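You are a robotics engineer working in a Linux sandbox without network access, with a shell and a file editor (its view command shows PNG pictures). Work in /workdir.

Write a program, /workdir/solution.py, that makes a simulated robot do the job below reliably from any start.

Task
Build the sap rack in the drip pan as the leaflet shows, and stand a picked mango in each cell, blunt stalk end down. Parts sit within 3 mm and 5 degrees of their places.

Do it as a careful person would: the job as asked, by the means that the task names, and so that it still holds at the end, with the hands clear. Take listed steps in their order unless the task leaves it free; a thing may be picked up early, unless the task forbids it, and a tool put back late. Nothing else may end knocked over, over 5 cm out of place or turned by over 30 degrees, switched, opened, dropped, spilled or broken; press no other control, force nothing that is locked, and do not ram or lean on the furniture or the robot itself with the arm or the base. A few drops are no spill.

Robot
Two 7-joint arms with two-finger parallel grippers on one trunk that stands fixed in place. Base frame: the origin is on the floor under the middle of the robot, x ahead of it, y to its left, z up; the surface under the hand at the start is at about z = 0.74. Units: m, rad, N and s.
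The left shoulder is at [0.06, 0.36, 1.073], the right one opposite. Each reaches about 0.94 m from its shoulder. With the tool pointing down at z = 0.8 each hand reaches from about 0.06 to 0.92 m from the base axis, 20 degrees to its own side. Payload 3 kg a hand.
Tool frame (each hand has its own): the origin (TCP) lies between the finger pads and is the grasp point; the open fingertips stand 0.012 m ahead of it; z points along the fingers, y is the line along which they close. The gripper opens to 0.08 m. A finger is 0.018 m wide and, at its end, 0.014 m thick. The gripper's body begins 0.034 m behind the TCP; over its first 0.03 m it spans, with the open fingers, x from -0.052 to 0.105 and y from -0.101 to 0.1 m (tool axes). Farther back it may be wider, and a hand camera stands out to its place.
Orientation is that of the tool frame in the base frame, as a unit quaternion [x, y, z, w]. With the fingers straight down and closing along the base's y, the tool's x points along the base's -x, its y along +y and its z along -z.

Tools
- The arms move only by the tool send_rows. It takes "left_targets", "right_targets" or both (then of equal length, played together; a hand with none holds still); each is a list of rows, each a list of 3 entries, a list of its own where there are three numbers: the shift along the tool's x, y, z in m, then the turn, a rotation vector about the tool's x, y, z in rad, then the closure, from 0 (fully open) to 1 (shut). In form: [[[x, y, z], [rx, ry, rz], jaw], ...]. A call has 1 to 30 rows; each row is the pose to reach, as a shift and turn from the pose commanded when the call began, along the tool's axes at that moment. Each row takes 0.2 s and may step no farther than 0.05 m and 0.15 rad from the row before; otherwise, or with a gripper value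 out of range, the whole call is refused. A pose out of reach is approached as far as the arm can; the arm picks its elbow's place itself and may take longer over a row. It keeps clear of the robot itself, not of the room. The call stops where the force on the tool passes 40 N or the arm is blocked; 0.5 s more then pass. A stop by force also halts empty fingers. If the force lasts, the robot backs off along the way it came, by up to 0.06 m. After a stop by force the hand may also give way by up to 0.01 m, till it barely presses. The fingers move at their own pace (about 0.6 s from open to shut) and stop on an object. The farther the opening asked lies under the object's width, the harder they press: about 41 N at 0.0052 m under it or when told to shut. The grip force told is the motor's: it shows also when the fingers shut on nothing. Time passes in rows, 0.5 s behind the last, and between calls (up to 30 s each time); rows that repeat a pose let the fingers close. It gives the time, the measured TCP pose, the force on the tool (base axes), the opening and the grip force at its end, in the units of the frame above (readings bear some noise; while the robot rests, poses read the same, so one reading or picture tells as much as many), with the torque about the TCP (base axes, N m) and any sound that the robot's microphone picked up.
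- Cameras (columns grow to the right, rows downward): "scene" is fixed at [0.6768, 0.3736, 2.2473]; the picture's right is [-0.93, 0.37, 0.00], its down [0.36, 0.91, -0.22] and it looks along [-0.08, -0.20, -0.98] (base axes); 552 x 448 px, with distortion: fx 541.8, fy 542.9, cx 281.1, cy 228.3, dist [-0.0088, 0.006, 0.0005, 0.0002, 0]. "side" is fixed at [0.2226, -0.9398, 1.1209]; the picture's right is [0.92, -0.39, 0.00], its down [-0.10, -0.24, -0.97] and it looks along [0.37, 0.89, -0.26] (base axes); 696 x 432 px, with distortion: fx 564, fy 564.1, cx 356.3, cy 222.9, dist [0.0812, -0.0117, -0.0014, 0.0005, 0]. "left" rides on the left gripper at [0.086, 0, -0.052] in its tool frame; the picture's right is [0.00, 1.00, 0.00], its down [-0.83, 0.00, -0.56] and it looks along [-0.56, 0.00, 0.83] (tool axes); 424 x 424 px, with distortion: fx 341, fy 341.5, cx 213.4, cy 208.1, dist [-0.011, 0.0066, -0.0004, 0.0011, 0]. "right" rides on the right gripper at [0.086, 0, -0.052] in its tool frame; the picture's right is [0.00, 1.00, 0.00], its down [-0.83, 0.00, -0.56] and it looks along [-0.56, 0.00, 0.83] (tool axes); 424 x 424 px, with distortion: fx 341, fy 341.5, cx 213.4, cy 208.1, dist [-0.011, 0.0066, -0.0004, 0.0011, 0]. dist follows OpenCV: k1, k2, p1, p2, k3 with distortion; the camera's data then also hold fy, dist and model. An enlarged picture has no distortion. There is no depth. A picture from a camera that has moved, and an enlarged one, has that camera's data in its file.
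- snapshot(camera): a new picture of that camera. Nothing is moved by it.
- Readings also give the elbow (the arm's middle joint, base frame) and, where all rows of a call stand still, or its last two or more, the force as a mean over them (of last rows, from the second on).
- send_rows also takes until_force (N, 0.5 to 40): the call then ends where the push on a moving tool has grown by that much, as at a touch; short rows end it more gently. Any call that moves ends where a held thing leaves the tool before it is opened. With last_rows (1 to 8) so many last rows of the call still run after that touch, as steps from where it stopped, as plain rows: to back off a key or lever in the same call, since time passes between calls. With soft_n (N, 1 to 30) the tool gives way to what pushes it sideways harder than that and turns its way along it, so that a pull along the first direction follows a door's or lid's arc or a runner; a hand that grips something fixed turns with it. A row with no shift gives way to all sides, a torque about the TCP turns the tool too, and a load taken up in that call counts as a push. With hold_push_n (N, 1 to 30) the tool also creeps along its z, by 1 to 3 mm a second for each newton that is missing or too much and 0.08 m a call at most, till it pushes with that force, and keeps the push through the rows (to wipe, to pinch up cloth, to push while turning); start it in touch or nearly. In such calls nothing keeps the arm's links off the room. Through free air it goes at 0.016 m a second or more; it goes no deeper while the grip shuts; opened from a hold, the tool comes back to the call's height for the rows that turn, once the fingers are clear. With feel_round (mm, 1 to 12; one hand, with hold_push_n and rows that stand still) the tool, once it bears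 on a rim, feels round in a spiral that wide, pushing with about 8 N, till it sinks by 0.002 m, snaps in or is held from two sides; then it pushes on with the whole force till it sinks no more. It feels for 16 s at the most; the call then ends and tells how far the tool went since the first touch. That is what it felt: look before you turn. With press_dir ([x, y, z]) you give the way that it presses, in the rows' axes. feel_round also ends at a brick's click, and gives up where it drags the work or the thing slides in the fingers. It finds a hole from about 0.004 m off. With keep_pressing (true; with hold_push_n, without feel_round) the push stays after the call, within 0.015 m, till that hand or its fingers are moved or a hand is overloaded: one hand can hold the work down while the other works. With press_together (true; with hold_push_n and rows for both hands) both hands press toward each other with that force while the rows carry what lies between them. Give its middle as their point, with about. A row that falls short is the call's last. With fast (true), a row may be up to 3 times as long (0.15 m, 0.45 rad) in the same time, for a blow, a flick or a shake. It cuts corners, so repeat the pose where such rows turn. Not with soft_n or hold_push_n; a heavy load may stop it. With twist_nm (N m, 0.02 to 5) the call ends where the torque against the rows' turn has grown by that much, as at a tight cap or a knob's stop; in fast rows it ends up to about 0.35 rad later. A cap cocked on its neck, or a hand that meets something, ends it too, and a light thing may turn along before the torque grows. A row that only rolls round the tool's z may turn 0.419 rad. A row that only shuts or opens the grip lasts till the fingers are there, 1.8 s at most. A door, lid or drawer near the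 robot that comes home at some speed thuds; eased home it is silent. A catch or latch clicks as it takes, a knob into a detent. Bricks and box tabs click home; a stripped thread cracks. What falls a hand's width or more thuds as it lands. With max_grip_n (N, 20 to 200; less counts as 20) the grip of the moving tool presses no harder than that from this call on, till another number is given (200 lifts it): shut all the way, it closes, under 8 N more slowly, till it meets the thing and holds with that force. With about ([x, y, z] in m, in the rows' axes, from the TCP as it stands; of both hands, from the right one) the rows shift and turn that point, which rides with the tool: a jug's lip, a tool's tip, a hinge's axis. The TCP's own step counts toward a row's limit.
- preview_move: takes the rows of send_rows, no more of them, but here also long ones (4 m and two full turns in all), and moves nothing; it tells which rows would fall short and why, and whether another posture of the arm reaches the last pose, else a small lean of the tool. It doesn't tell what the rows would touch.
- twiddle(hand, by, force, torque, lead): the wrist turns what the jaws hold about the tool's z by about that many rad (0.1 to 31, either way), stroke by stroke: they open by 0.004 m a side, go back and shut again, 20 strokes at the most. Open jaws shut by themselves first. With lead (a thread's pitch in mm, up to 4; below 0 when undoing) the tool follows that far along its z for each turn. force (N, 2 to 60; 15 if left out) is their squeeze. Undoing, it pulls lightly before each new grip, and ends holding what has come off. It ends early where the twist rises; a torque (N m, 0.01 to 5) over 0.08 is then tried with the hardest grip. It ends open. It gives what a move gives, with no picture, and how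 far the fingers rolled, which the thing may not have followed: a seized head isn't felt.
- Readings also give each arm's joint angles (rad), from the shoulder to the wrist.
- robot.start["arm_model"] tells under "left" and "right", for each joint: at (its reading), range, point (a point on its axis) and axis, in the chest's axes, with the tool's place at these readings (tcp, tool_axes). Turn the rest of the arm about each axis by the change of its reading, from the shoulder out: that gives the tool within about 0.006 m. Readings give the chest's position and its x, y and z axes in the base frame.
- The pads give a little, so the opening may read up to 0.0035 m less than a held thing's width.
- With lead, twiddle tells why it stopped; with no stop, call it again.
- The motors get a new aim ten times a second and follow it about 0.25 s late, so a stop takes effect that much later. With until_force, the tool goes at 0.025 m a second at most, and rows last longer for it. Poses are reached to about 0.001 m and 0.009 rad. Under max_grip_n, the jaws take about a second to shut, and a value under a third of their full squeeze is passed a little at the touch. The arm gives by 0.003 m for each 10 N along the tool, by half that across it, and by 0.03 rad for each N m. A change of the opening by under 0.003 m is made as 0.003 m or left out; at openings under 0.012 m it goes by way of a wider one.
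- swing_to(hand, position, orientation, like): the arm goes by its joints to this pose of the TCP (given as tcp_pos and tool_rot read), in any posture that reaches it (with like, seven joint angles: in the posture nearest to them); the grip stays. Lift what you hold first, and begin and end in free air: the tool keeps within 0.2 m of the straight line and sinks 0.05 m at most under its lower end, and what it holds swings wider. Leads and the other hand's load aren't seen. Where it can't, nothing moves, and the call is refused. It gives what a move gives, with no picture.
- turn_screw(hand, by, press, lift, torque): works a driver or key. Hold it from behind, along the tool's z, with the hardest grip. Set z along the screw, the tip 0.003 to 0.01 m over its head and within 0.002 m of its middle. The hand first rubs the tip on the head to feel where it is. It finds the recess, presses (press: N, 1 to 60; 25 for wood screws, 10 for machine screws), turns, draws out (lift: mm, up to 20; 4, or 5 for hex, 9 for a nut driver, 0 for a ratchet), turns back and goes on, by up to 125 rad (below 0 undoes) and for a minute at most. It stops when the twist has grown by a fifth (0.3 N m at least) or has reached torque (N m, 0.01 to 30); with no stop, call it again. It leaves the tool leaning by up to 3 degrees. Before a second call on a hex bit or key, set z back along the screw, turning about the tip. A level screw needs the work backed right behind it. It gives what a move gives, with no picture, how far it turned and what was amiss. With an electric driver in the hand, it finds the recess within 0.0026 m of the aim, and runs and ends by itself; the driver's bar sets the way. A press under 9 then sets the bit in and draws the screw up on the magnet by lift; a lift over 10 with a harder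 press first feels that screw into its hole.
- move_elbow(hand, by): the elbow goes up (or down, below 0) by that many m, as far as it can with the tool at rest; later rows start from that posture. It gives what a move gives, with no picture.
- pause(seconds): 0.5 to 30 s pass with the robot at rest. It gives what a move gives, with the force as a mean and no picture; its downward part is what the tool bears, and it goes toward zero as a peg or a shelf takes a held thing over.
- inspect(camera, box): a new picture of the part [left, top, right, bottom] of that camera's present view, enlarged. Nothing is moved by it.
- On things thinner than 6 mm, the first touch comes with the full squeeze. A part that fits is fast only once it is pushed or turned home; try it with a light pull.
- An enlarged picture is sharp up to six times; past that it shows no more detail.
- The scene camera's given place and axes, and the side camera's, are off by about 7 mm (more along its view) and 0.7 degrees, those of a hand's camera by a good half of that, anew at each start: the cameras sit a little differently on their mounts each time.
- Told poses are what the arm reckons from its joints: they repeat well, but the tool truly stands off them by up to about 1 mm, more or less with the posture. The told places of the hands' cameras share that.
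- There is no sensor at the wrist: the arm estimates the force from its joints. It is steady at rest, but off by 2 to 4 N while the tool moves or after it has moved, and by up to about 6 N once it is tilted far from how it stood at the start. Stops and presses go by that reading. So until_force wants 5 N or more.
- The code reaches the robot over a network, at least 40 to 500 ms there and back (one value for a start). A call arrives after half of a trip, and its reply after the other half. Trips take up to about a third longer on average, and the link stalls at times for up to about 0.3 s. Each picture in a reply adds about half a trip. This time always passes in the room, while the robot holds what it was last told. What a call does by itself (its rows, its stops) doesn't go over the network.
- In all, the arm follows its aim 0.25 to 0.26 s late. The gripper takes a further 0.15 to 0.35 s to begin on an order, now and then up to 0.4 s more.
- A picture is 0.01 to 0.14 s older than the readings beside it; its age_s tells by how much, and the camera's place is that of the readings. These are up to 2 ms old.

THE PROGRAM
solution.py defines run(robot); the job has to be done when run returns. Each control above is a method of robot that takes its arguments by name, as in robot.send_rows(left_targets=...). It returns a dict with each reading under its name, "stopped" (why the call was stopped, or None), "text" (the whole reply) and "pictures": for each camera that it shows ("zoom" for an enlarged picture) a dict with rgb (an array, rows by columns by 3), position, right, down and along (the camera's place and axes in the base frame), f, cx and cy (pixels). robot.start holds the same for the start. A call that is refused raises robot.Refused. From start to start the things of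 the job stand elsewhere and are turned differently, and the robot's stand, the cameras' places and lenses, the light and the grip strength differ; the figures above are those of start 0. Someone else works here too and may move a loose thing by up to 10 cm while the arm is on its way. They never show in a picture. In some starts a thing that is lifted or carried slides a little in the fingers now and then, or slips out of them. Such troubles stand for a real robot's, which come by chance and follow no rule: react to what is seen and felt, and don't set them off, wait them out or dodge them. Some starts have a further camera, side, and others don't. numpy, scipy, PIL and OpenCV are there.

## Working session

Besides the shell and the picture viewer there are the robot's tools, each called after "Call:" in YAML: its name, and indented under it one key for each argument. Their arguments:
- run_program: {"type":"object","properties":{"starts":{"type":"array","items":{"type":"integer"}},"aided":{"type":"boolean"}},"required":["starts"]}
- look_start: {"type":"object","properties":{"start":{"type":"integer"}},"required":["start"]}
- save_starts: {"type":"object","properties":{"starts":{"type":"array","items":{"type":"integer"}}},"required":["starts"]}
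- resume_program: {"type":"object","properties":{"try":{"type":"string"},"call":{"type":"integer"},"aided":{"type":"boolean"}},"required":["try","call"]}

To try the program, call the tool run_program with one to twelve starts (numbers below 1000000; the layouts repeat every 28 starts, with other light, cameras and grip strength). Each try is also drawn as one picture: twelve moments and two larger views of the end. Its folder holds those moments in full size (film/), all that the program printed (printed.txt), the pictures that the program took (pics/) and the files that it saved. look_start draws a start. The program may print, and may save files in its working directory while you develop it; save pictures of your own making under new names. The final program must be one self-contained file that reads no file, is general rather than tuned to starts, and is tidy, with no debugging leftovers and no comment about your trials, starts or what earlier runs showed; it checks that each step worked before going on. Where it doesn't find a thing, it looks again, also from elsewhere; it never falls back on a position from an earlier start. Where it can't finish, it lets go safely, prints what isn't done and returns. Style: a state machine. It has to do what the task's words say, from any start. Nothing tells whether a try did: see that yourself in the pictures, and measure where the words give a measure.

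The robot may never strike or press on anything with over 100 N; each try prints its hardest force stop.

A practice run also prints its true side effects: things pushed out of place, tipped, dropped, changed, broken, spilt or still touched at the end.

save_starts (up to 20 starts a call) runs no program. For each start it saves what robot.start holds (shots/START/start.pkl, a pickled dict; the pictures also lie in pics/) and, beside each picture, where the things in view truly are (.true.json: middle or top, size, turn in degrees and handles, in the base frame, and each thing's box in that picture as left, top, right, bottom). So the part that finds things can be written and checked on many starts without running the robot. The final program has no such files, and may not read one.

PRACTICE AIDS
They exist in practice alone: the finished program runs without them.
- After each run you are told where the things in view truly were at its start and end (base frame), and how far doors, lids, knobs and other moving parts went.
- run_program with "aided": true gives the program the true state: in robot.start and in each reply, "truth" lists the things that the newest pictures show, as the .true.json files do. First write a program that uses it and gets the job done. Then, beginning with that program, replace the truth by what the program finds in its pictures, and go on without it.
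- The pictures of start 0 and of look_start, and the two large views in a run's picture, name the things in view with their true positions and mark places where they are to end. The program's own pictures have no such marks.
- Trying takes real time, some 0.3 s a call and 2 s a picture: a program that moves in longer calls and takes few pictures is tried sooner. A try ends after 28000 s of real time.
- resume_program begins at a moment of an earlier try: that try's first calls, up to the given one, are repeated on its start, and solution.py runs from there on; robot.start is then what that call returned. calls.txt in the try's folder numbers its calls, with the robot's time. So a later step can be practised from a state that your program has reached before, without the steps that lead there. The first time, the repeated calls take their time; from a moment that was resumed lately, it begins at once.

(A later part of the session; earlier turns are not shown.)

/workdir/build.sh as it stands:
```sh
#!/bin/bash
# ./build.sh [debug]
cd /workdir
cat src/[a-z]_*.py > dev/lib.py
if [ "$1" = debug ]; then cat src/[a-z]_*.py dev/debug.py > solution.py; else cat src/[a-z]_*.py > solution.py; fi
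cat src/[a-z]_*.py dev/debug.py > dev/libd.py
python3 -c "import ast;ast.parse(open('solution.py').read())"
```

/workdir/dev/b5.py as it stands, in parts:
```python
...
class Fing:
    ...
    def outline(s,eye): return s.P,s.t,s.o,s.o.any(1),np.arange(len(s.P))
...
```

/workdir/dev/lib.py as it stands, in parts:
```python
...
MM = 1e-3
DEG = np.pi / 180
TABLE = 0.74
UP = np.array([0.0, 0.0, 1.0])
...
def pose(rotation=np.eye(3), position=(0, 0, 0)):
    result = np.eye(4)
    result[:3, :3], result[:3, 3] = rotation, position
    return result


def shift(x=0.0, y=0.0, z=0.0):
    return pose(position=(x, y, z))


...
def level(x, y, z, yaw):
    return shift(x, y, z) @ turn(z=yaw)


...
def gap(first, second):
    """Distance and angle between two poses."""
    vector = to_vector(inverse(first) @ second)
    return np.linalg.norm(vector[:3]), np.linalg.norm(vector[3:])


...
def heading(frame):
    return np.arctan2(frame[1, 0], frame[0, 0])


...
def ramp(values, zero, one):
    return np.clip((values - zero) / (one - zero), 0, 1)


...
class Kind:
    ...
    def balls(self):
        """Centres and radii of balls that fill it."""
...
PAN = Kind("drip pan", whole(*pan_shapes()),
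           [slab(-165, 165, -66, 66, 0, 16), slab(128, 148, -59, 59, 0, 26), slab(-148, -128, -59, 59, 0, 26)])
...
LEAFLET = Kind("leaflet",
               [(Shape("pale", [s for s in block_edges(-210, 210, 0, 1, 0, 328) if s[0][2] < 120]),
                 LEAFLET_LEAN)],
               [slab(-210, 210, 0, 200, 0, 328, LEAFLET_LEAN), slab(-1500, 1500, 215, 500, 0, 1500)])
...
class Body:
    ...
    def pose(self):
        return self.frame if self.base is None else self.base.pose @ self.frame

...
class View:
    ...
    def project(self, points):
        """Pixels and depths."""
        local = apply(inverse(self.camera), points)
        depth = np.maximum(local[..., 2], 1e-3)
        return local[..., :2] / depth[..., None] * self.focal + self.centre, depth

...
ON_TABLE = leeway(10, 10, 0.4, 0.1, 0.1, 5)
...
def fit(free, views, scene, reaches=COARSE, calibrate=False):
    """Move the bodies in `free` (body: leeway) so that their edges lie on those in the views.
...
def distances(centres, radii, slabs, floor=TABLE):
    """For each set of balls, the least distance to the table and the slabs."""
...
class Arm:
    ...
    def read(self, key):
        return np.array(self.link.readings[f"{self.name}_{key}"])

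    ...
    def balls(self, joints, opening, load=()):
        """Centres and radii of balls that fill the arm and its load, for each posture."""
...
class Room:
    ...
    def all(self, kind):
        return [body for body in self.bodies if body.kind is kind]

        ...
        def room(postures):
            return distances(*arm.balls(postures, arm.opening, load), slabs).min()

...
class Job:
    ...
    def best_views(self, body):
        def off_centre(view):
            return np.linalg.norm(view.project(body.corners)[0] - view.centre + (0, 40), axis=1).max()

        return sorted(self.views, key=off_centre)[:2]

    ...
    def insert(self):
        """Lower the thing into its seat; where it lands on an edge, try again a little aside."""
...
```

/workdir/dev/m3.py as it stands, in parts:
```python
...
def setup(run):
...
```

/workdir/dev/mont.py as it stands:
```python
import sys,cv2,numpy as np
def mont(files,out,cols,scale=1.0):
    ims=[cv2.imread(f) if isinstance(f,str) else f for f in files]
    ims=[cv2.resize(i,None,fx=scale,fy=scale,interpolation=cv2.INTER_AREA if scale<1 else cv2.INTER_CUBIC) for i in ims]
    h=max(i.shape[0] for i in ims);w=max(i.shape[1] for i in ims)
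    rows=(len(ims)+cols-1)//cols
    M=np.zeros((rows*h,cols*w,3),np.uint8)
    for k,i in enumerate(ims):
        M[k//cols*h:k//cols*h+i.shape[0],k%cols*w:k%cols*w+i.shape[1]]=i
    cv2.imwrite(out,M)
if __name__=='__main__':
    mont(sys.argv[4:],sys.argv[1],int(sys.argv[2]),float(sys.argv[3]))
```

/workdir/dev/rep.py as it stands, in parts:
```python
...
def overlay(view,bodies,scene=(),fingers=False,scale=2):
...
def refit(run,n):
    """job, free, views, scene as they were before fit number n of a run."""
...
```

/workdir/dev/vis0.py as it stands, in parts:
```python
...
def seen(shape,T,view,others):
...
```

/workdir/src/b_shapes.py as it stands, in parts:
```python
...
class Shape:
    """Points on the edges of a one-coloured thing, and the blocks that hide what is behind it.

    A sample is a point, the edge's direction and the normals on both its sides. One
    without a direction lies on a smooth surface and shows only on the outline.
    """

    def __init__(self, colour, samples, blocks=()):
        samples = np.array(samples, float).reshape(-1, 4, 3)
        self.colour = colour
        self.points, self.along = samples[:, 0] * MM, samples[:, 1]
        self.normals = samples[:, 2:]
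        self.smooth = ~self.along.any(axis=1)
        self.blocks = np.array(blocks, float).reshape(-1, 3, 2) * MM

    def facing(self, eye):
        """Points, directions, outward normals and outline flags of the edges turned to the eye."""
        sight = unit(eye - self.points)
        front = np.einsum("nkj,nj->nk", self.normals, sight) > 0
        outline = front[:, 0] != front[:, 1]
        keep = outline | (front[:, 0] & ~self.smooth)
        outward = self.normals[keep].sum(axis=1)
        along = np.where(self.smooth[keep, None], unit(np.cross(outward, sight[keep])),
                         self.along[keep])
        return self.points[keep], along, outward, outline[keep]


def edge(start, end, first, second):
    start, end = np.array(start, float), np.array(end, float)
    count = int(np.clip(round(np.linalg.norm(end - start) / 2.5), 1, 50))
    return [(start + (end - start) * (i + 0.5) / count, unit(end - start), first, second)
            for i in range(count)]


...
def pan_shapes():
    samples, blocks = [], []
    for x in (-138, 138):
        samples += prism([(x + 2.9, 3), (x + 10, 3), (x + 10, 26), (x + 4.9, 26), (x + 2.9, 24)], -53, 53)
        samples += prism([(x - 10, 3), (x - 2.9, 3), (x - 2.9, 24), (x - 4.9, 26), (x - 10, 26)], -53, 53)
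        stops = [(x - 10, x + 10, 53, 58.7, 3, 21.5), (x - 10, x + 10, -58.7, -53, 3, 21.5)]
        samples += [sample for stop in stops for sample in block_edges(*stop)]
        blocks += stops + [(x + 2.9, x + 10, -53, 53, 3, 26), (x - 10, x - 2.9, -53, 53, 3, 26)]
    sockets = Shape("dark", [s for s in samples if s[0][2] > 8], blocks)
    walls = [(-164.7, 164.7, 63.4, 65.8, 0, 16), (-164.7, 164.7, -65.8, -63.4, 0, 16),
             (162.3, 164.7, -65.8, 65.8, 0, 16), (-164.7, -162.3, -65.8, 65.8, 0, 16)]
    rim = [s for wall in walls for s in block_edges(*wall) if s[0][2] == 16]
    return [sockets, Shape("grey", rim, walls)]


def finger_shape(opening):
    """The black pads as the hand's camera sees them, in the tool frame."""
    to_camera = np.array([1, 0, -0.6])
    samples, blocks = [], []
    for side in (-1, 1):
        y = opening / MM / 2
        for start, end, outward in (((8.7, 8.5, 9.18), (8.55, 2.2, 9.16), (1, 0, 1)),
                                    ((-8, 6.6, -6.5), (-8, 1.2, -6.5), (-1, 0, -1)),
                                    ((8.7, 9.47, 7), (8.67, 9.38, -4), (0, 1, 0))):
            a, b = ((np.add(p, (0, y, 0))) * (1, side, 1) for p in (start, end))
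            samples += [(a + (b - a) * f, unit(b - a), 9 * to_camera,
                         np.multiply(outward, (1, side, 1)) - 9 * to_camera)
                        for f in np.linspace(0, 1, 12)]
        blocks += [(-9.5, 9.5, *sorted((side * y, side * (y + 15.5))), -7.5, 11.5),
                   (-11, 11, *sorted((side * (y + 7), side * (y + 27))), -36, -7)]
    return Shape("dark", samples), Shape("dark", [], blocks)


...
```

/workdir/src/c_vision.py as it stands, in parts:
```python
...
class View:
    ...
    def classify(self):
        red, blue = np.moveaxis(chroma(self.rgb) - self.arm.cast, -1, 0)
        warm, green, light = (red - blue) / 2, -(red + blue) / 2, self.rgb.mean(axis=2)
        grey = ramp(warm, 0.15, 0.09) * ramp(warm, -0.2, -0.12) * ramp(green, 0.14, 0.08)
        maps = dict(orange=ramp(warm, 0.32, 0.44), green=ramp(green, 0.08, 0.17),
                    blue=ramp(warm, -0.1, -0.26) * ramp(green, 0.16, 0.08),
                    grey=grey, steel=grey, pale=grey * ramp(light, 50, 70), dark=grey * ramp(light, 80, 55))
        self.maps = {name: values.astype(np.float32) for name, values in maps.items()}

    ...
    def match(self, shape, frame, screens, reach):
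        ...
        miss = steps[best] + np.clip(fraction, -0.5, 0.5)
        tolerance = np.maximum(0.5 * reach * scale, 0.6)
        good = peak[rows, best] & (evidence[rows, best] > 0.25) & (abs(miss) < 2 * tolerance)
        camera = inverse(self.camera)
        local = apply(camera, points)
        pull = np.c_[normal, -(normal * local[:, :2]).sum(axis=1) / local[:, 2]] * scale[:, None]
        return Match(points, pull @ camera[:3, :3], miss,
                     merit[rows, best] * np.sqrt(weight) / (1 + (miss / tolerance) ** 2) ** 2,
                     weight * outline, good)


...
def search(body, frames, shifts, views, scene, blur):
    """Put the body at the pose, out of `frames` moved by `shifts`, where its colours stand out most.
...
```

```bash
cd /workdir && python3 dev/rp.py 024_start17 024_start19 024_start10 024_start13; awk -F'[][]' '$2>=385 && $2<=425' runs/024_start17/debug.txt | cut -c1-200
```

```text
024_start10 pla0r pla1r rod0l {f64 rod 0.39 -2,-0,-0,0,0,0} {f65 rod 0.48 -0,-0,-1,0,-0,0} ~ins rod1l {f76 rod 0.44 1,0,0,0,0,-0} rai0l {f82 pan 0.36 0,0,-0,-0,0,0} {f84 pan 0.37 -0,-0,0,-0,-0,0} rai1l {f93 pan 0.41 0,0,-0,-0,-0,0} div0r div1r div2r man0r(5,-19,up,az-90) L2 man1r(48,-15,un,az135) L3 man2r(26,-15,un,az135) ref[477] !![477] swing_to was refused: it found no way there; nothing moved!! man2r(26,-15,un,az135) <[495] lost swing_to [ 443.   36. 1110.] thud> !![495] a thing has left the fingers!! man2l(38,-19,un,az-165) L2 man3r(26,-15,un,az135) ref[577] !![577] swing_to was refused: it found no way there; nothing moved!! man3r(26,-15,un,az120) <[595] lost swing_to [ 391.   80. 1110.] thud> !![595] a thing has left the fingers!! man3l(26,-15,un,az45) {f178 man 0.45 0,0,-3,1,-1,1} {f179 man 0.47 -1,0,-1,1,2,2} {f181 man 0.40 -0,0,0,1,2,-1}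 {f182 man 0.38 1,0,-3,1,3,-1} L23 T:t79 h135,t89 h121,t82 h128,t90 h122

024_start13 !![18] the drip pan was not found!! !![36] the drip pan was not found!! manNr(-20,0,un,az31) ~ins pla0r {f53 pan 0.34 1,1,0,0,-0,0} {f55 pan 0.26 0,-0,0,0,-0,0} !![130] the drip pan is not where it was!! pla0r pla1l ~ins rod1l {f96 rod 0.49 0,0,0,-0,0,-0} rod0l {f108 rod 0.31 -1,0,0,-0,0,0} rai1l rai0l div0l div1l div2l man0r(10,-15,un,az-105) {f162 man 0.45 -0,-0,-0,2,0,0} {f163 man 0.45 -0,-0,-0,2,0,0} L16 man1r(48,-15,un,az135) ref[542] !![542] swing_to was refused: it found no way there; nothing moved!! man1r(48,-15,un,az150) ref[557] !![557] swing_to was refused: it found no way there; nothing moved!! T:t49 h125,t84 h125,t6 h62,t6 h62

024_start17 pla1l pla0r rod0l {f59 rod 0.36 1,-0,0,-0,0,-0} {f62 rod 0.48 0,0,0,0,-0,-0} rod1l {f69 rod 0.40 -0,-0,0,0,0,0} {f72 rod 0.38 1,0,-0,-0,0,-0} {f73 rod 0.34 1,0,0,0,-0,-0} {f75 rod 0.32 -1,0,0,0,0,0} {f76 rod 0.43 -1,-0,-0,-0,-0,0} ~ins {f78 rod 0.19 -2,0,0,0,-0,0} rai0l rai1l div2l div1l div0r man3l(20,-19,up,az0) ~gra NOWATCH L0 man2l(26,-15,un,az-165) L2 man1r(26,-19,un,az-30) {f142 man 0.71 1,-0,-2,1,4,1} {f144 man 0.49 0,0,-0,1,-0,-0} {f145 man 0.49 0,0,-0,1,-0,-0} L2 man0r(20,-19,up,az-90) L3 T:t92 h122,t86 h126,t90 h122,t90 h121

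024_start19 manNr(-20,-16,up,az-93) !![38] the mango is not where it was!! manNl(0,-16,up,az119) pla1r pla0r rod0l ~ins rod1l {f93 rod 0.33 -0,-0,0,0,0,0} rai0l rai1l div2r div1r div0r man3l(10,-15,un,az75) L7 man2r(48,-15,un,az-45) L3 man1r(26,-19,un,az-45) {f165 man 0.42 -0,0,0,-1,-0,0} {f166 man 0.42 -0,0,0,-1,-0,0} L2 man0r(10,-15,un,az-75) L6 T:t94 h125,t89 h119,t92 h123,t82 h127

[386] right at [471.9 103.6 832. ] F [-0.3 -0.9  2. ] w 0.0046 g 23.0
[386] == release cpu 62s real 453s
[387] right at [471.8 103.5 831.7] F [-0.2 -2.1  1.5] w 0.0146 g 0.0
[388] right at [472.3 103.2 871.5] F [-1.3 -0.5  0.8] w 0.0146 g 0.0
[389] == check cpu 62s real 454s
[395] fit125 drip pan share 0.80 moved [-0.18 -0.1   0.14 -0.08 -0.01 -0.09] at [539.03 118.59 739.85] 12.6
[395] fit125 cell divider share 0.78 moved [-0.38 -0.09  0.21  0.05 -0.17  0.16] at [471.9  103.68 803.85] 102.6
[395] == choose cpu 63s real 460s
[395] plan left mango seat 3 cost 3.2 lean 20 x -19 camx -0.9 az 0 [ 0.68  0.9  -0.09  1.11 -0.77  2.05 -0.72]
[395] == approach cpu 68s real 474s
[397] left at [ 300.   579.8 1179.7] F [-1.5  0.5 -0.8] w 0.0645 g 0.0
[401] fit126 mango share 1.00 moved [-1.19 -1.03  0.2  -0.01 -0.3   0.48] at [774.14  -4.73 763.57] -93.0
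[403] fit127 mango share 0.91 moved [ 0.09  0.14  0.07 -0.02  0.19  0.1 ] at [774.28  -4.82 763.65] -92.9
[403] == grasp cpu 69s real 479s
[407] stopped: stopped in row 8 (left hand): the force on the tool changed by as much as was asked; the commanded pose now li
[407] left at [775.1  14.1 770.3] F [-1.8  0.9 -0.9] w 0.0645 g 0.1
[408] left at [775.8  14.3 761.9] F [-1.6  1.1  0.8] w 0.0645 g 0.1
[412] left at [775.4  13.8 761.2] F [ 0.4 -0.5  0. ] w 0.0496 g 10.8
[413] left at [775.5  14.2 786.8] F [-0.9  1.6 -1.9] w 0.0496 g 10.4
[414] == carry cpu 69s real 483s
[419] right at [ 300.  -579.9 1180. ] F [-0.9 -1.6  0.5] w 0.0798 g 0.1
[419] NOWATCH
[420] fit128 mango share 0.83 moved [ 2.08 -0.17 -0.8   0.35  0.66 -0.54] at [639.96 141.52 970.82] 135.9
[420] == insert cpu 69s real 487s
[422] fit129 mango share 0.84 moved [-0.01 -0.04  0.08  0.17 -0.09 -0.14] at [640.   141.48 913.11] 75.6
```

```bash
cd /workdir && cat > dev/m5.py <<'E'
import sys; sys.path.insert(0,'/workdir/dev')
from rep import *
job,free,views,B=refit('024_start17',127)
log=job.log
for i,(c,k,r) in enumerate(log,1):
    if c=='inspect':
        for t in r.get('truth',[]):
            if 'leaflet' in t['name'] and (i>380 or i<60): print(i,t['centre'],t['yaw'],t['size'],end='; ')
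L=job.room.all(LEAFLET)[0]; print('\n',L.pose[:3,3],heading(L.pose)/DEG)
arm=job.arms[1]; sl=[(L.pose@f,h,r) for f,h,r in L.kind.slabs]
prev=None
for i in range(396,421):
    c,k,r=log[i-1]
    q=np.array(r['left_joint angles']) if 'left_joint angles' in r else prev
    if prev is not None:
        ce,ra=arm.balls(np.linspace(prev,q,20),0.06)
        print(i,c,k.get('hand',''),np.array(r.get('left_tcp_pos',0))*1000,f"{distances(ce,ra,sl[:1],floor=0).min()*1000:.0f}",q,r.get('left_force'))
    prev=q
E
python3 dev/m5.py
```

```text
27 [0.947, 0.167, 0.873] -95.0 [0.42, 0.193, 0.265]; 29 [0.947, 0.167, 0.873] -95.0 [0.42, 0.193, 0.265]; 31 [0.947, 0.167, 0.873] -95.0 [0.42, 0.193, 0.265]; 54 [0.947, 0.167, 0.873] -95.0 [0.42, 0.193, 0.265]; 55 [0.947, 0.167, 0.873] -95.0 [0.42, 0.193, 0.265]; 57 [0.947, 0.167, 0.873] -95.0 [0.42, 0.193, 0.265]; 58 [0.947, 0.167, 0.873] -95.0 [0.42, 0.193, 0.265]; 381 [0.947, 0.167, 0.873] -95.0 [0.42, 0.193, 0.265]; 382 [0.947, 0.167, 0.873] -95.0 [0.42, 0.193, 0.265]; 390 [0.947, 0.167, 0.873] -95.0 [0.42, 0.193, 0.265]; 391 [0.947, 0.167, 0.873] -95.0 [0.42, 0.193, 0.265]; 395 [0.947, 0.167, 0.873] -95.0 [0.42, 0.193, 0.265]; 401 [0.947, 0.167, 0.873] -95.0 [0.42, 0.193, 0.265]; 403 [0.947, 0.167, 0.873] -95.0 [0.42, 0.193, 0.265]; 420 [0.952, 0.167, 0.873] -94.0 [0.42, 0.193, 0.265]; 422 [0.952, 0.167, 0.873] -94.0 [0.42, 0.193, 0.265]; 430 [0.952, 0.167, 0.873] -94.0 [0.42, 0.193, 0.265]; 436 [0.952, 0.167, 0.873] -94.0 [0.42, 0.193, 0.265]; 438 [0.952, 0.167, 0.873] -94.0 [0.42, 0.193, 0.265]; 456 [0.952, 0.167, 0.873] -94.0 [0.42, 0.193, 0.265]; 457 [0.952, 0.167, 0.873] -94.0 [0.42, 0.193, 0.265]; 459 [0.952, 0.167, 0.873] -94.0 [0.42, 0.193, 0.265]; 460 [0.952, 0.167, 0.873] -94.0 [0.42, 0.193, 0.265]; 468 [0.952, 0.167, 0.873] -94.0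 [0.42, 0.193, 0.265]; 469 [0.952, 0.167, 0.873] -94.0 [0.42, 0.193, 0.265]; 479 [0.952, 0.167, 0.873] -94.0 [0.42, 0.193, 0.265]; 481 [0.952, 0.167, 0.873] -94.0 [0.42, 0.193, 0.265]; 557 [0.952, 0.167, 0.873] -94.0 [0.42, 0.193, 0.265]; 
 [0.86 0.18 0.74] -94.66158982370918
397 send_rows  [ 300.   579.8 1179.7] 725 [-0.54 -0.76 -0.14  2.46 -0.1   1.43 -0.63] [-1.5, 0.5, -0.8]
398 swing_to left [ 658.8  414.3 1130.6] 372 [-0.14  0.09  0.02  1.83  0.13  1.16 -1.01] [-2.0, -0.2, -1.0]
399 swing_to left [776.1  12.8 891.7] 82 [ 0.26  0.93  0.18  1.18  0.35  0.9  -1.39] [-1.0, -0.4, -0.5]
400 send_rows  [776.9  13.9 891.8] 82 [ 0.26  0.94  0.18  1.18  0.35  0.9  -1.39] [-0.7, 0.2, -0.4]
401 inspect  0 82 [ 0.26  0.94  0.18  1.18  0.35  0.9  -1.39] None
402 send_rows  [774.8  13.3 811.3] 36 [ 0.26  1.07  0.2   1.15  0.36  0.8  -1.43] [-1.8, 0.6, -1.1]
403 inspect  0 36 [ 0.26  1.07  0.2   1.15  0.36  0.8  -1.43] None
404 send_rows  [775.   13.2 801.2] 30 [ 0.26  1.09  0.2   1.14  0.36  0.79 -1.44] [-0.1, 0.6, -2.1]
405 send_rows  [775.1  14.6 801.3] 30 [ 0.26  1.09  0.2   1.15  0.36  0.78 -1.43] [-0.9, 0.4, -2.0]
406 send_rows  [775.3  14.4 801.2] 29 [ 0.25  1.09  0.2   1.14  0.36  0.79 -1.44] [-1.0, 0.6, -1.2]
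407 send_rows  [775.1  14.1 770.3] 12 [ 0.26  1.16  0.2   1.1   0.35  0.76 -1.45] [-1.8, 0.9, -0.9]
408 send_rows  [775.8  14.3 761.9] 7 [ 0.26  1.18  0.21  1.08  0.35  0.76 -1.45] [-1.6, 1.1, 0.8]
409 send_rows  [774.8  13.7 761.6] 7 [ 0.26  1.18  0.21  1.08  0.35  0.77 -1.44] [-1.6, 1.6, -0.3]
410 send_rows  [775.5  14.1 761.2] 7 [ 0.26  1.18  0.21  1.09  0.35  0.75 -1.45] [-1.7, 1.1, 0.0]
411 send_rows  [775.5  13.9 761.4] 7 [ 0.26  1.18  0.21  1.07  0.35  0.77 -1.45] [-0.1, -0.6, 0.1]
412 send_rows  [775.4  13.8 761.2] 7 [ 0.26  1.18  0.21  1.07  0.35  0.77 -1.45] [0.4, -0.5, 0.0]
413 send_rows  [775.5  14.2 786.8] 7 [ 0.25  1.13  0.21  1.11  0.35  0.79 -1.44] [-0.9, 1.6, -1.9]
414 send_rows  [774.9  14.8 891.8] 21 [ 0.23  0.93  0.22  1.21  0.34  0.88 -1.37] [-0.2, -0.2, -1.3]
415 swing_to left [774.8  14.6 952.6] 84 [ 0.23  0.84  0.22  1.19  0.32  0.96 -1.33] [-0.1, 1.1, -2.3]
416 swing_to left [ 640.2  140.9 1052. ] 120 [ 0.71  0.84 -0.12  1.07 -0.79  2.11 -0.8 ] [-2.7, -0.8, -3.4]
417 swing_to left [640.3 140.7 992.8] 201 [ 0.69  0.9  -0.11  1.11 -0.76  2.04 -0.72] [-1.7, -1.2, -1.8]
418 send_rows  [640.3 140.7 991.8] 199 [ 0.7   0.91 -0.11  1.1  -0.76  2.05 -0.73] [-1.5, -1.3, -1.1]
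419 send_rows  [640.5 140.6 991.9] 199 [ 0.7   0.91 -0.11  1.1  -0.76  2.05 -0.73] [-1.8, -1.3, -1.3]
420 inspect  0 199 [ 0.7   0.91 -0.11  1.1  -0.76  2.05 -0.73] None
```

```bash
cd /workdir && cat > dev/m6.py <<'E'
import sys; sys.path.insert(0,'/workdir/dev')
from rep import *
ims=[]
for run,n in (('024_start13',55),('024_start10',82),('024_start13',53)):
    job,free,views,B=refit(run,n)
    print(fit(free,views,B).values())
    ims.append(np.vstack([overlay(v,list(free),B,scale=1.5) if 0 else cv2.resize(overlay(v,list(free),B),(600,600),interpolation=cv2.INTER_AREA) for v in views]))
cv2.imwrite('/tmp/a.png',np.hstack(ims))
E
python3 dev/m6.py
```

```text
dict_values([np.float64(0.26489387323942865)])
dict_values([np.float64(0.35614378593602203)])
dict_values([np.float64(0.33762448950743623)])
```

View /tmp/a.png

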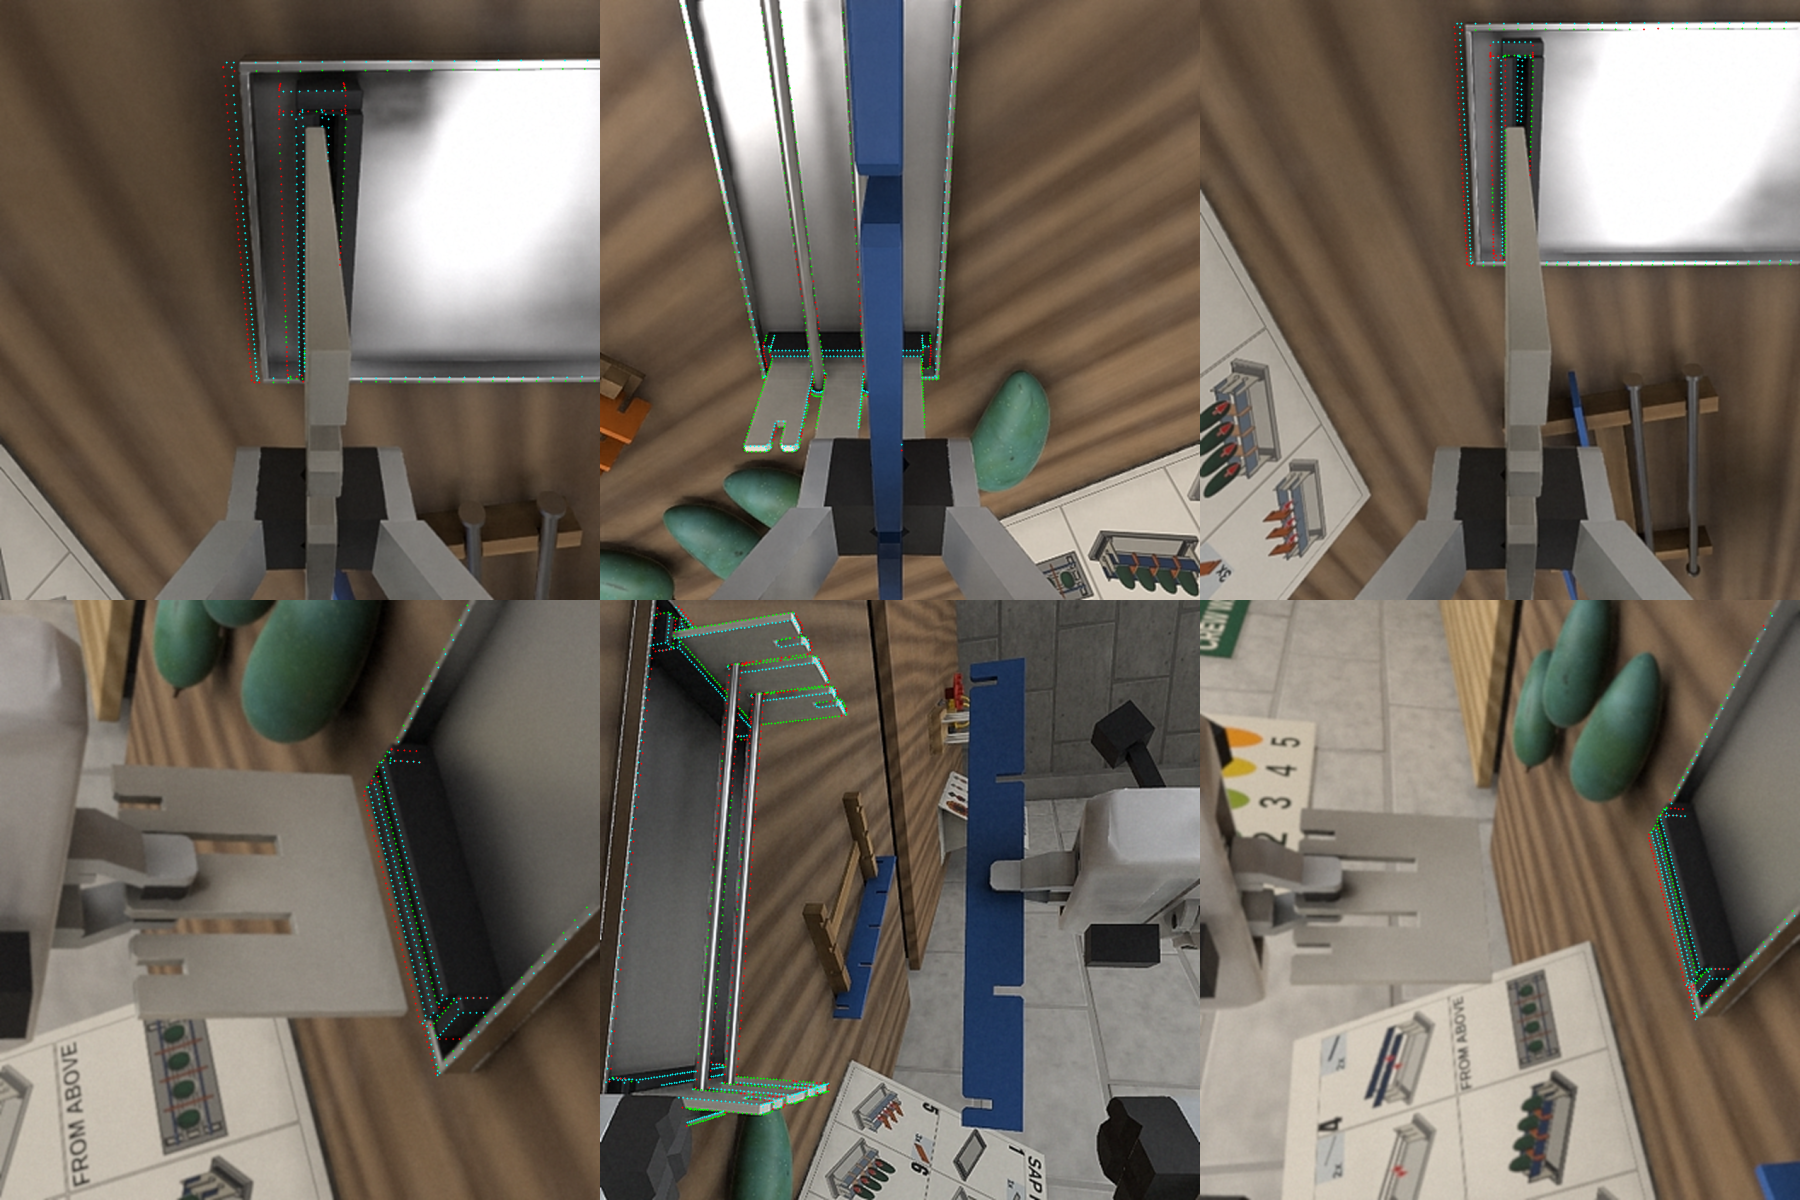

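```bash
cd /workdir && grep -n "drip pan\|mount" runs/024_start13/debug.txt | head -24 | cut -c1-170; cat > dev/m7.py <<'E'
import sys; sys.path.insert(0,'/workdir/dev')
from rep import *
from m3 import setup
job,T=setup('024_start13')
t=[t for t in job.arms[0].link.robot.start['truth'] if 'pan' in t['name']][0]; print(t)
pan=job.pan; print(pan.pose[:3,3],heading(pan.pose)/DEG)
ims=[]
for fr in (pan.frame,level(*t['centre'][:2],TABLE,t['yaw']*DEG)):
    pan.frame=fr
    V=job.best_views(pan)
    print(fit({pan:ON_TABLE},V,job.room.bodies).values(),pan.pose[:3,3]/MM)
    ims.append(np.hstack([overlay(v,[pan],job.room.bodies)[:620] for v in V]))
cv2.imwrite('/tmp/a.png',np.vstack(ims))
E
python3 dev/m7.py
```

```text
2:[9] mount left [ 1.75 -0.54  4.06 -0.01  0.14  0.25]
3:[18] mount right [-2.88 -0.98 -2.31  0.03 -0.16  0.03]
4:[18] SETBACK the drip pan was not found
7:[27] mount left [ 1.8  -0.57  4.09 -0.03  0.12  0.27]
8:[36] mount right [-2.79 -0.99 -2.31  0.03 -0.2   0.04]
9:[36] SETBACK the drip pan was not found
12:[45] mount left [ 1.82 -0.59  4.09 -0.04  0.11  0.27]
13:[54] mount right [-2.73 -0.98 -2.32  0.03 -0.22  0.06]
14:[54]    drip pan [501.17   7.52 739.96] 162.5 up 1.0
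24:[60] mount right [-3.08 -1.02 -2.17 -0.   -0.06  0.  ]
26:[60] fit42 drip pan share 0.32 moved [ 0.23  0.72 -0.05  0.03  0.03  0.9 ] at [500.73   6.91 739.91] 163.4
27:[60] mount right [-3.25 -1.18 -2.23 -0.08  0.01 -0.02]
29:[67] mount left [ 2.12 -0.13  3.85  0.26 -0.03  0.33]
31:[67] fit44 drip pan share 0.30 moved [ 0.49  1.43 -0.14 -0.01 -0.01  0.22] at [499.86   5.68 739.78] 163.6
32:[67] mount left [ 2.13 -0.15  3.89  0.24 -0.05  0.28]
33:[67]    drip pan [499.86   5.68 739.78] 163.6 up 1.0
76:[127] fit53 drip pan share 0.34 moved [ 1.39  0.88  0.02  0.01 -0.    0.31] at [498.28   5.23 739.8 ] 164.0
79:[130] fit55 drip pan share 0.26 moved [ 0.16 -0.5   0.12  0.01 -0.01  0.17] at [498.26   5.75 739.92] 164.1
80:[130] SETBACK the drip pan is not where it was
85:[144] fit56 drip pan share 0.46 moved [ 2.08  1.19  0.49 -0.    0.07  0.37] at [492.95   7.66 740.29] 164.3
105:[144]    drip pan [492.95   7.66 740.29] 164.3 up 1.0
117:[153] fit76 drip pan share 0.73 moved [-0.49  0.9  -0.05 -0.   -0.01 -0.07] at [493.17   6.67 740.25] 164.3
120:[156] fit78 drip pan share 0.81 moved [-0.42 -0.29  0.11  0.01  0.03 -0.11] at [493.66   6.83 740.36] 164.1
127:[169] fit80 drip pan share 0.72 moved [ 0.29  0.15 -0.04  0.02 -0.1  -0.04] at [493.34   6.77 740.32] 164.1
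{'name': 'drip pan', 'centre': [0.493, 0.007, 0.753], 'size': [0.33, 0.132, 0.026], 'yaw': 164.0, 'tilt': 0, 'foot_top_z': [0.74, 0.766]}
[0.5  0.01 0.74] 163.64929031784317
dict_values([np.float64(0.30831085941159897)]) [500.26   5.75 739.73]
dict_values([np.float64(0.44487208804040657)]) [493.28   7.31 740.51]
```

View /tmp/a.png

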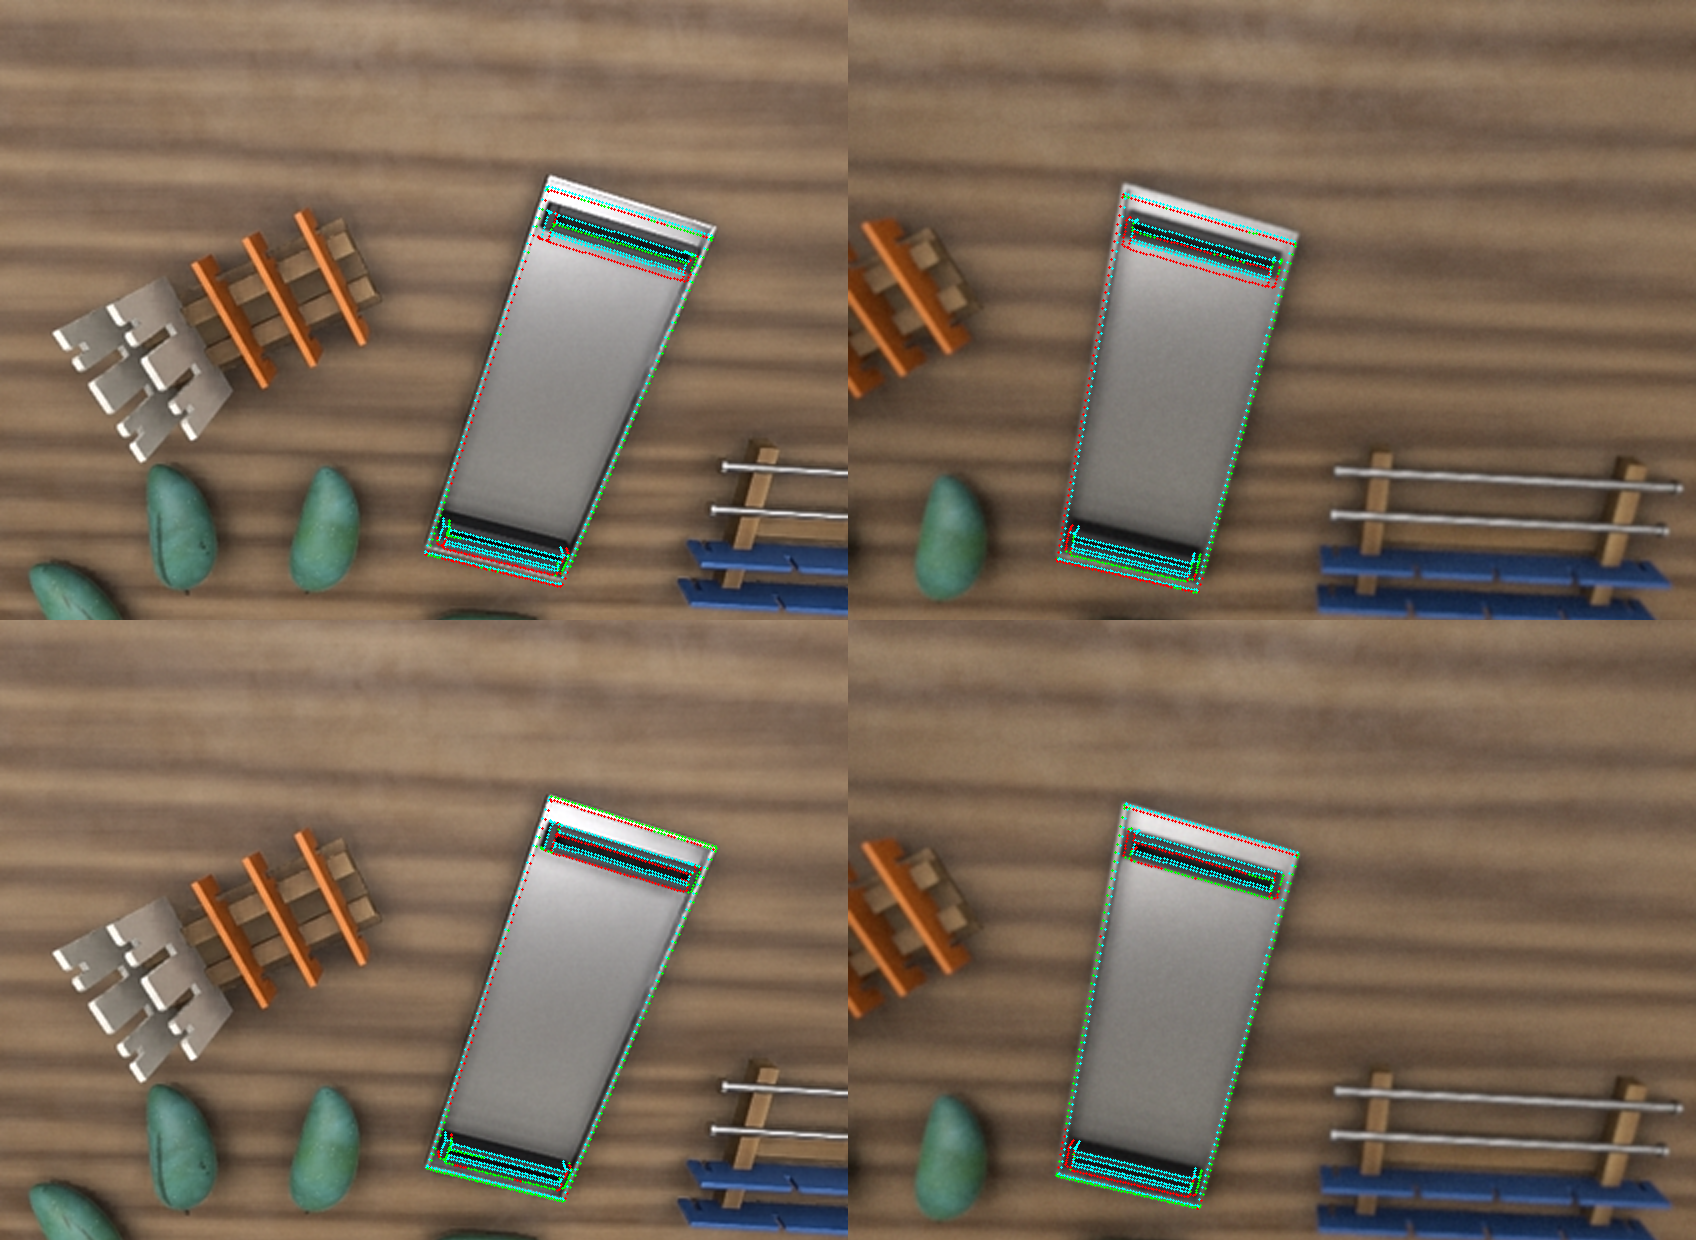

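```bash
cd /workdir && cp -r src /tmp/src_old && cat > dev/m8.py <<'E'
# shares of pan fits: true vs displaced
import sys; sys.path.insert(0,'/workdir/dev')
from rep import *
import re
for S in sys.argv[1:]:
    run=f'024_start{S}'
    txt=open(f'runs/{run}/debug.txt').read().split('\n'); state=''; N=[]
    for l in txt:
        if '== ' in l: state=l.split()[2]
        m=re.search(r'fit(\d+) drip pan',l)
        if m and state in('carry','insert'): N.append(int(m[1]))
    good=[];bad=[];err=[]
    for n in N[::2]:
        job,free,views,B=refit(run,n); pan=job.pan
        t=[t for t in job.arms[0].link.robot.start['truth'] if 'pan' in t['name']][0]
        f0=pan.frame
        if gap(f0,pose(f0[:3,:3],(*t['centre'][:2],TABLE)))[0]>3*MM: f0=level(*t['centre'][:2],TABLE,heading(f0))
        pan.frame=f0; good.append(fit(free,views,B)[pan]); f1=pan.frame; err.append(np.hypot(*(f1[:2,3]-t['centre'][:2]))/MM)
        b=[]
        for d in ((7,0),(-7,0),(0,7)):
            pan.frame=f1@shift(d[0]*MM,d[1]*MM); s=fit(free,views,B)[pan]
            if gap(pan.frame,f1)[0]>2.5*MM: b.append(s)
        bad.append(max(b,default=0))
    f=lambda a:' '.join(f'{100*x:2.0f}' for x in a)
    print(S,'good',f(good),f'| err {np.mean(err):.1f}'); print(S,'bad ',f(bad))
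E
python3 dev/m8.py 10 13 > /tmp/o1 & python3 dev/m8.py 17 6 > /tmp/o2; wait; cat /tmp/o1 /tmp/o2
python3 - <<'E'
import re
s=open('/workdir/src/b_shapes.py').read()
s=s.replace('''    without a direction lies on a smooth surface and shows only on the outline.
    """

    def __init__(self, colour, samples, blocks=()):
        samples = np.array(samples, float).reshape(-1, 4, 3)
        self.colour = colour
''','''    without a direction lies on a smooth surface and shows only on the outline. The `inner`
    samples have the thing's own colour on both sides, however it is seen.
    """

    def __init__(self, colour, samples, blocks=(), inner=()):
        self.outer = np.arange(len(samples) + len(inner)) < len(samples)
        samples = np.array([*samples, *inner], float).reshape(-1, 4, 3)
        self.colour = colour
''')
s=s.replace("return self.points[keep], along, outward, outline[keep]","return self.points[keep], along, outward, (outline & self.outer)[keep]")
old=s[s.index("    sockets = Shape("):s.index("def finger_shape")]
new='''    tops = [sample for sample in samples if sample[0][2] > 8]
    outside = [abs(abs(x) - 138) > 9.9 or abs(y) > 58.6 for (x, y, _), *_ in tops]
    sockets = Shape("dark", [sample for sample, outer in zip(tops, outside) if outer], blocks,
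                    [sample for sample, outer in zip(tops, outside) if not outer])
    rim, inner_rim, walls = [], [], []
    for side in (-1, 1):
        for out, along, far, half in (((side, 0, 0), (0, 1, 0), 164.7, 65.8), ((0, side, 0), (1, 0, 0), 65.8, 164.7)):
            out, along = np.array(out), np.array(along)
            ends = np.array([far * out + end * half * along + 16 * UP for end in (-1, 1)])
            rim += edge(*ends, 9 * UP, out - 9 * UP)
            inner_rim += edge(*ends - 2.4 * out, UP, -out)
            walls.append(np.sort([ends[0], ends[1] - 2.4 * out - 16 * UP], axis=0).T)
    return [sockets, Shape("grey", rim, walls, inner_rim)]


'''
s=s.replace(old,new)
open('/workdir/src/b_shapes.py','w').write(s)
s=open('/workdir/src/c_vision.py').read()
s=s.replace("dark=grey * ramp(light, 80, 55))","dark=grey * ramp(light, 125, 50))")
s=s.replace("                     weight * outline, good)","                     weight * outline * (0.2 if shape.colour == \"steel\" else 1), good)")
open('/workdir/src/c_vision.py','w').write(s)
E
./build.sh debug; python3 dev/m8.py 10 13 > /tmp/o1 & python3 dev/m8.py 17 6 > /tmp/o2; wait; cat /tmp/o1 /tmp/o2
```

```text
10 good 85 90 84 88 84 37 41 86 88 81 74 85 59 57 | err 1.5
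10 bad  25 38 40 42 49 41 44 44 40 41 30 35 40  0
13 good 78 73 60 81 79 80 84 81 75 73 75 | err 0.6
13 bad  35 25 39 25 40 40 27 35 53 36 72
17 good 80 93 83 84 86 83 83 87 84 76 80 76 68 | err 0.6
17 bad  45 54 38 34 32 40 36 45 38 37 56 24 22
6 good 82 83 85 86 81 73 53 78 81 81 81 78 85 | err 1.0
6 bad  45 40 50 46 53 51 47 43 41 36 45 11  0
10 good 95 90 84 89 81 80 59 85 90 81 76 87 60 58 | err 1.4
10 bad  26 36 42 44 48 50 44 44 37 40 29 34 40  0
13 good 79 86 91 81 81 86 85 80 76 73 73 | err 0.6
13 bad  16 28 53 43 31 43 30 39 54 39 73
17 good 89 94 85 86 86 84 86 86 85 80 85 78 69 | err 0.6
17 bad  42 49 43 28 36 30 37 51 40 41 67 23 20
6 good 88 91 87 85 81 81 53 84 80 85 85 80 85 | err 1.0
6 bad  34 31 47 50 53 58 39 39 50 33 44 11  0
```

```bash
cd /workdir && grep -n "plan right mango seat\|plan left mango seat\|mango in pan\|fit.* mango share" runs/024_start13/debug.txt | tail -12 | cut -c1-190;  grep "plan .* mango" runs/024_start10/debug.txt | cut -c1-190; grep -h TRUTH runs/024_start13/debug.txt | sed 's/.*divider//' ; cat > dev/m9.py <<'E'
import sys; sys.path.insert(0,'/workdir/dev')
from rep import *
ims=[]
for a in sys.argv[1:]:
    run,n=a.split(':')
    job,free,views,B=refit(run,int(n))
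    r=fit(free,views,B); print(a,[(b.kind.name,round(s,2)) for b,s in r.items()])
    show=[b for b in free if b.kind is not PAN] or list(free)
    for v in views:
        im=overlay(v,show,B); p=v.project(show[0].corners)[0]*2; c=(p.min(0)+p.max(0))/2; h=int(np.clip(np.ptp(p,axis=0).max()*0.6,100,424))
        c=np.clip(c,h,848-h).astype(int); ims.append(cv2.resize(im[c[1]-h:c[1]+h,c[0]-h:c[0]+h],(400,400),interpolation=cv2.INTER_AREA))
while len(ims)%4: ims.append(0*ims[0])
cv2.imwrite('/tmp/a.png',np.vstack([np.hstack(ims[k:k+4]) for k in range(0,len(ims),4)]))
E
python3 dev/m9.py 024_start13:162 024_start13:166 024_start13:167 
```

```text
369:[522] plan right mango seat 1 cost 6.4 lean 48 x -15 camx 0.7 az 135 [ 1.23  0.28 -0.38  2.06  2.16 -0.26 -1.89]
372:[527] fit165 mango share 0.93 moved [-1.96 -0.42 -0.26  0.   -0.1  -0.36] at [ 610.46 -188.25  763.03] -13.0
373:[529] fit166 mango share 1.00 moved [ 0.11 -0.28  0.24 -0.   -0.03  0.01] at [ 610.48 -188.54  763.29] -13.0
385:[554] fit169 mango share 0.33 moved [ 0.06 -0.54 -0.01  0.08 -0.2  -1.28] at [ 504.38 -471.61  763.5 ] 128.7
386:[554] fit170 mango share 0.39 moved [-2.04  0.77 -0.03 -0.13 -0.19 -7.24] at [ 505.82 -473.19  763.31] 133.3
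387:[554] fit171 mango share 0.82 moved [ 3.38 -1.42 -0.05 -0.18  0.53 -3.49] at [ 507.58 -475.61  763.81] -61.5
388:[554] fit172 mango share 0.23 moved [1.   1.12 0.   0.02 0.05 1.43] at [ 500.57 -461.44  763.61] -59.4
389:[554] fit173 mango share 0.63 moved [-3.   -0.46 -0.12  0.46  1.15  5.69] at [ 699.32 -422.35  763.06] 23.7
390:[554] fit174 mango share 0.36 moved [-0.45 -0.04  0.01  0.23  0.01  0.44] at [ 698.57 -424.1   763.44] 17.5
391:[554] fit175 mango share 0.34 moved [ 2.36 -1.78 -0.03 -0.19  0.22 -2.87] at [ 693.21 -420.03  763.72] -164.9
392:[554] fit176 mango share 0.47 moved [ 1.11  1.48 -0.03 -0.01 -1.2   0.  ] at [ 706.5  -416.93  763.65] -162.1
400:[554] plan right mango seat 1 cost 5.8 lean 48 x -15 camx 0.7 az 150 [ 0.72  0.17  0.12  2.21  1.79 -0.12 -1.81]
[375] plan right mango seat 0 cost 6.3 lean 5 x -19 camx -1.0 az -90 [0.05 0.89 0.23 1.28 0.94 1.99 0.79]
[412] plan right mango seat 1 cost 5.8 lean 48 x -15 camx 0.7 az 135 [ 2.08  0.69 -1.32  2.36  0.64  0.12  0.22]
[456] plan right mango seat 2 cost 7.2 lean 26 x -15 camx 0.9 az 135 [ 2.27  1.02 -1.3   2.48  0.58 -0.19  0.64]
[489] plan right mango seat 2 cost 25.3 lean 26 x -15 camx 0.9 az 135 [ 2.27  1.02 -1.3   2.48  0.58 -0.19  0.65]
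[515] plan left mango seat 2 cost 2.8 lean 38 x -19 camx 0.8 az -165 [ 0.25  0.09  0.17  2.28  1.1   1.06 -2.33]
[556] plan right mango seat 3 cost 6.6 lean 26 x -15 camx 0.9 az 135 [ 2.45  1.11 -1.41  2.48  0.26 -0.02  1.03]
[589] plan right mango seat 3 cost 7.7 lean 26 x -15 camx 0.9 az 120 [ 2.46  1.14 -1.45  2.36  0.03  0.34  1.36]
[615] plan left mango seat 3 cost 2.9 lean 26 x -15 camx 0.9 az 45 [ 0.27 -0.17  0.13  2.67  1.66  0.95 -2.32]
 [68  1 81] y-90 t0 h36; rod [ 0 19 44] y-180 t12 h17; rail [-1 35 81] y-180 t0 h36; rod [ -1 -16  44] y-180 t11 h16; rail [ -1 -34  81] y-180 t0 h36; mango [ 32 619 427] y8 t49 h125; mango [-103   -4  101] y135 t84 h125; mango [-318  356   23] y-138 t6 h62; mango [-147  458   23] y136 t6 h62
024_start13:162 [('mango', np.float64(0.45))]
024_start13:166 [('mango', np.float64(1.0))]
024_start13:167 [('drip pan', np.float64(0.79))]
```

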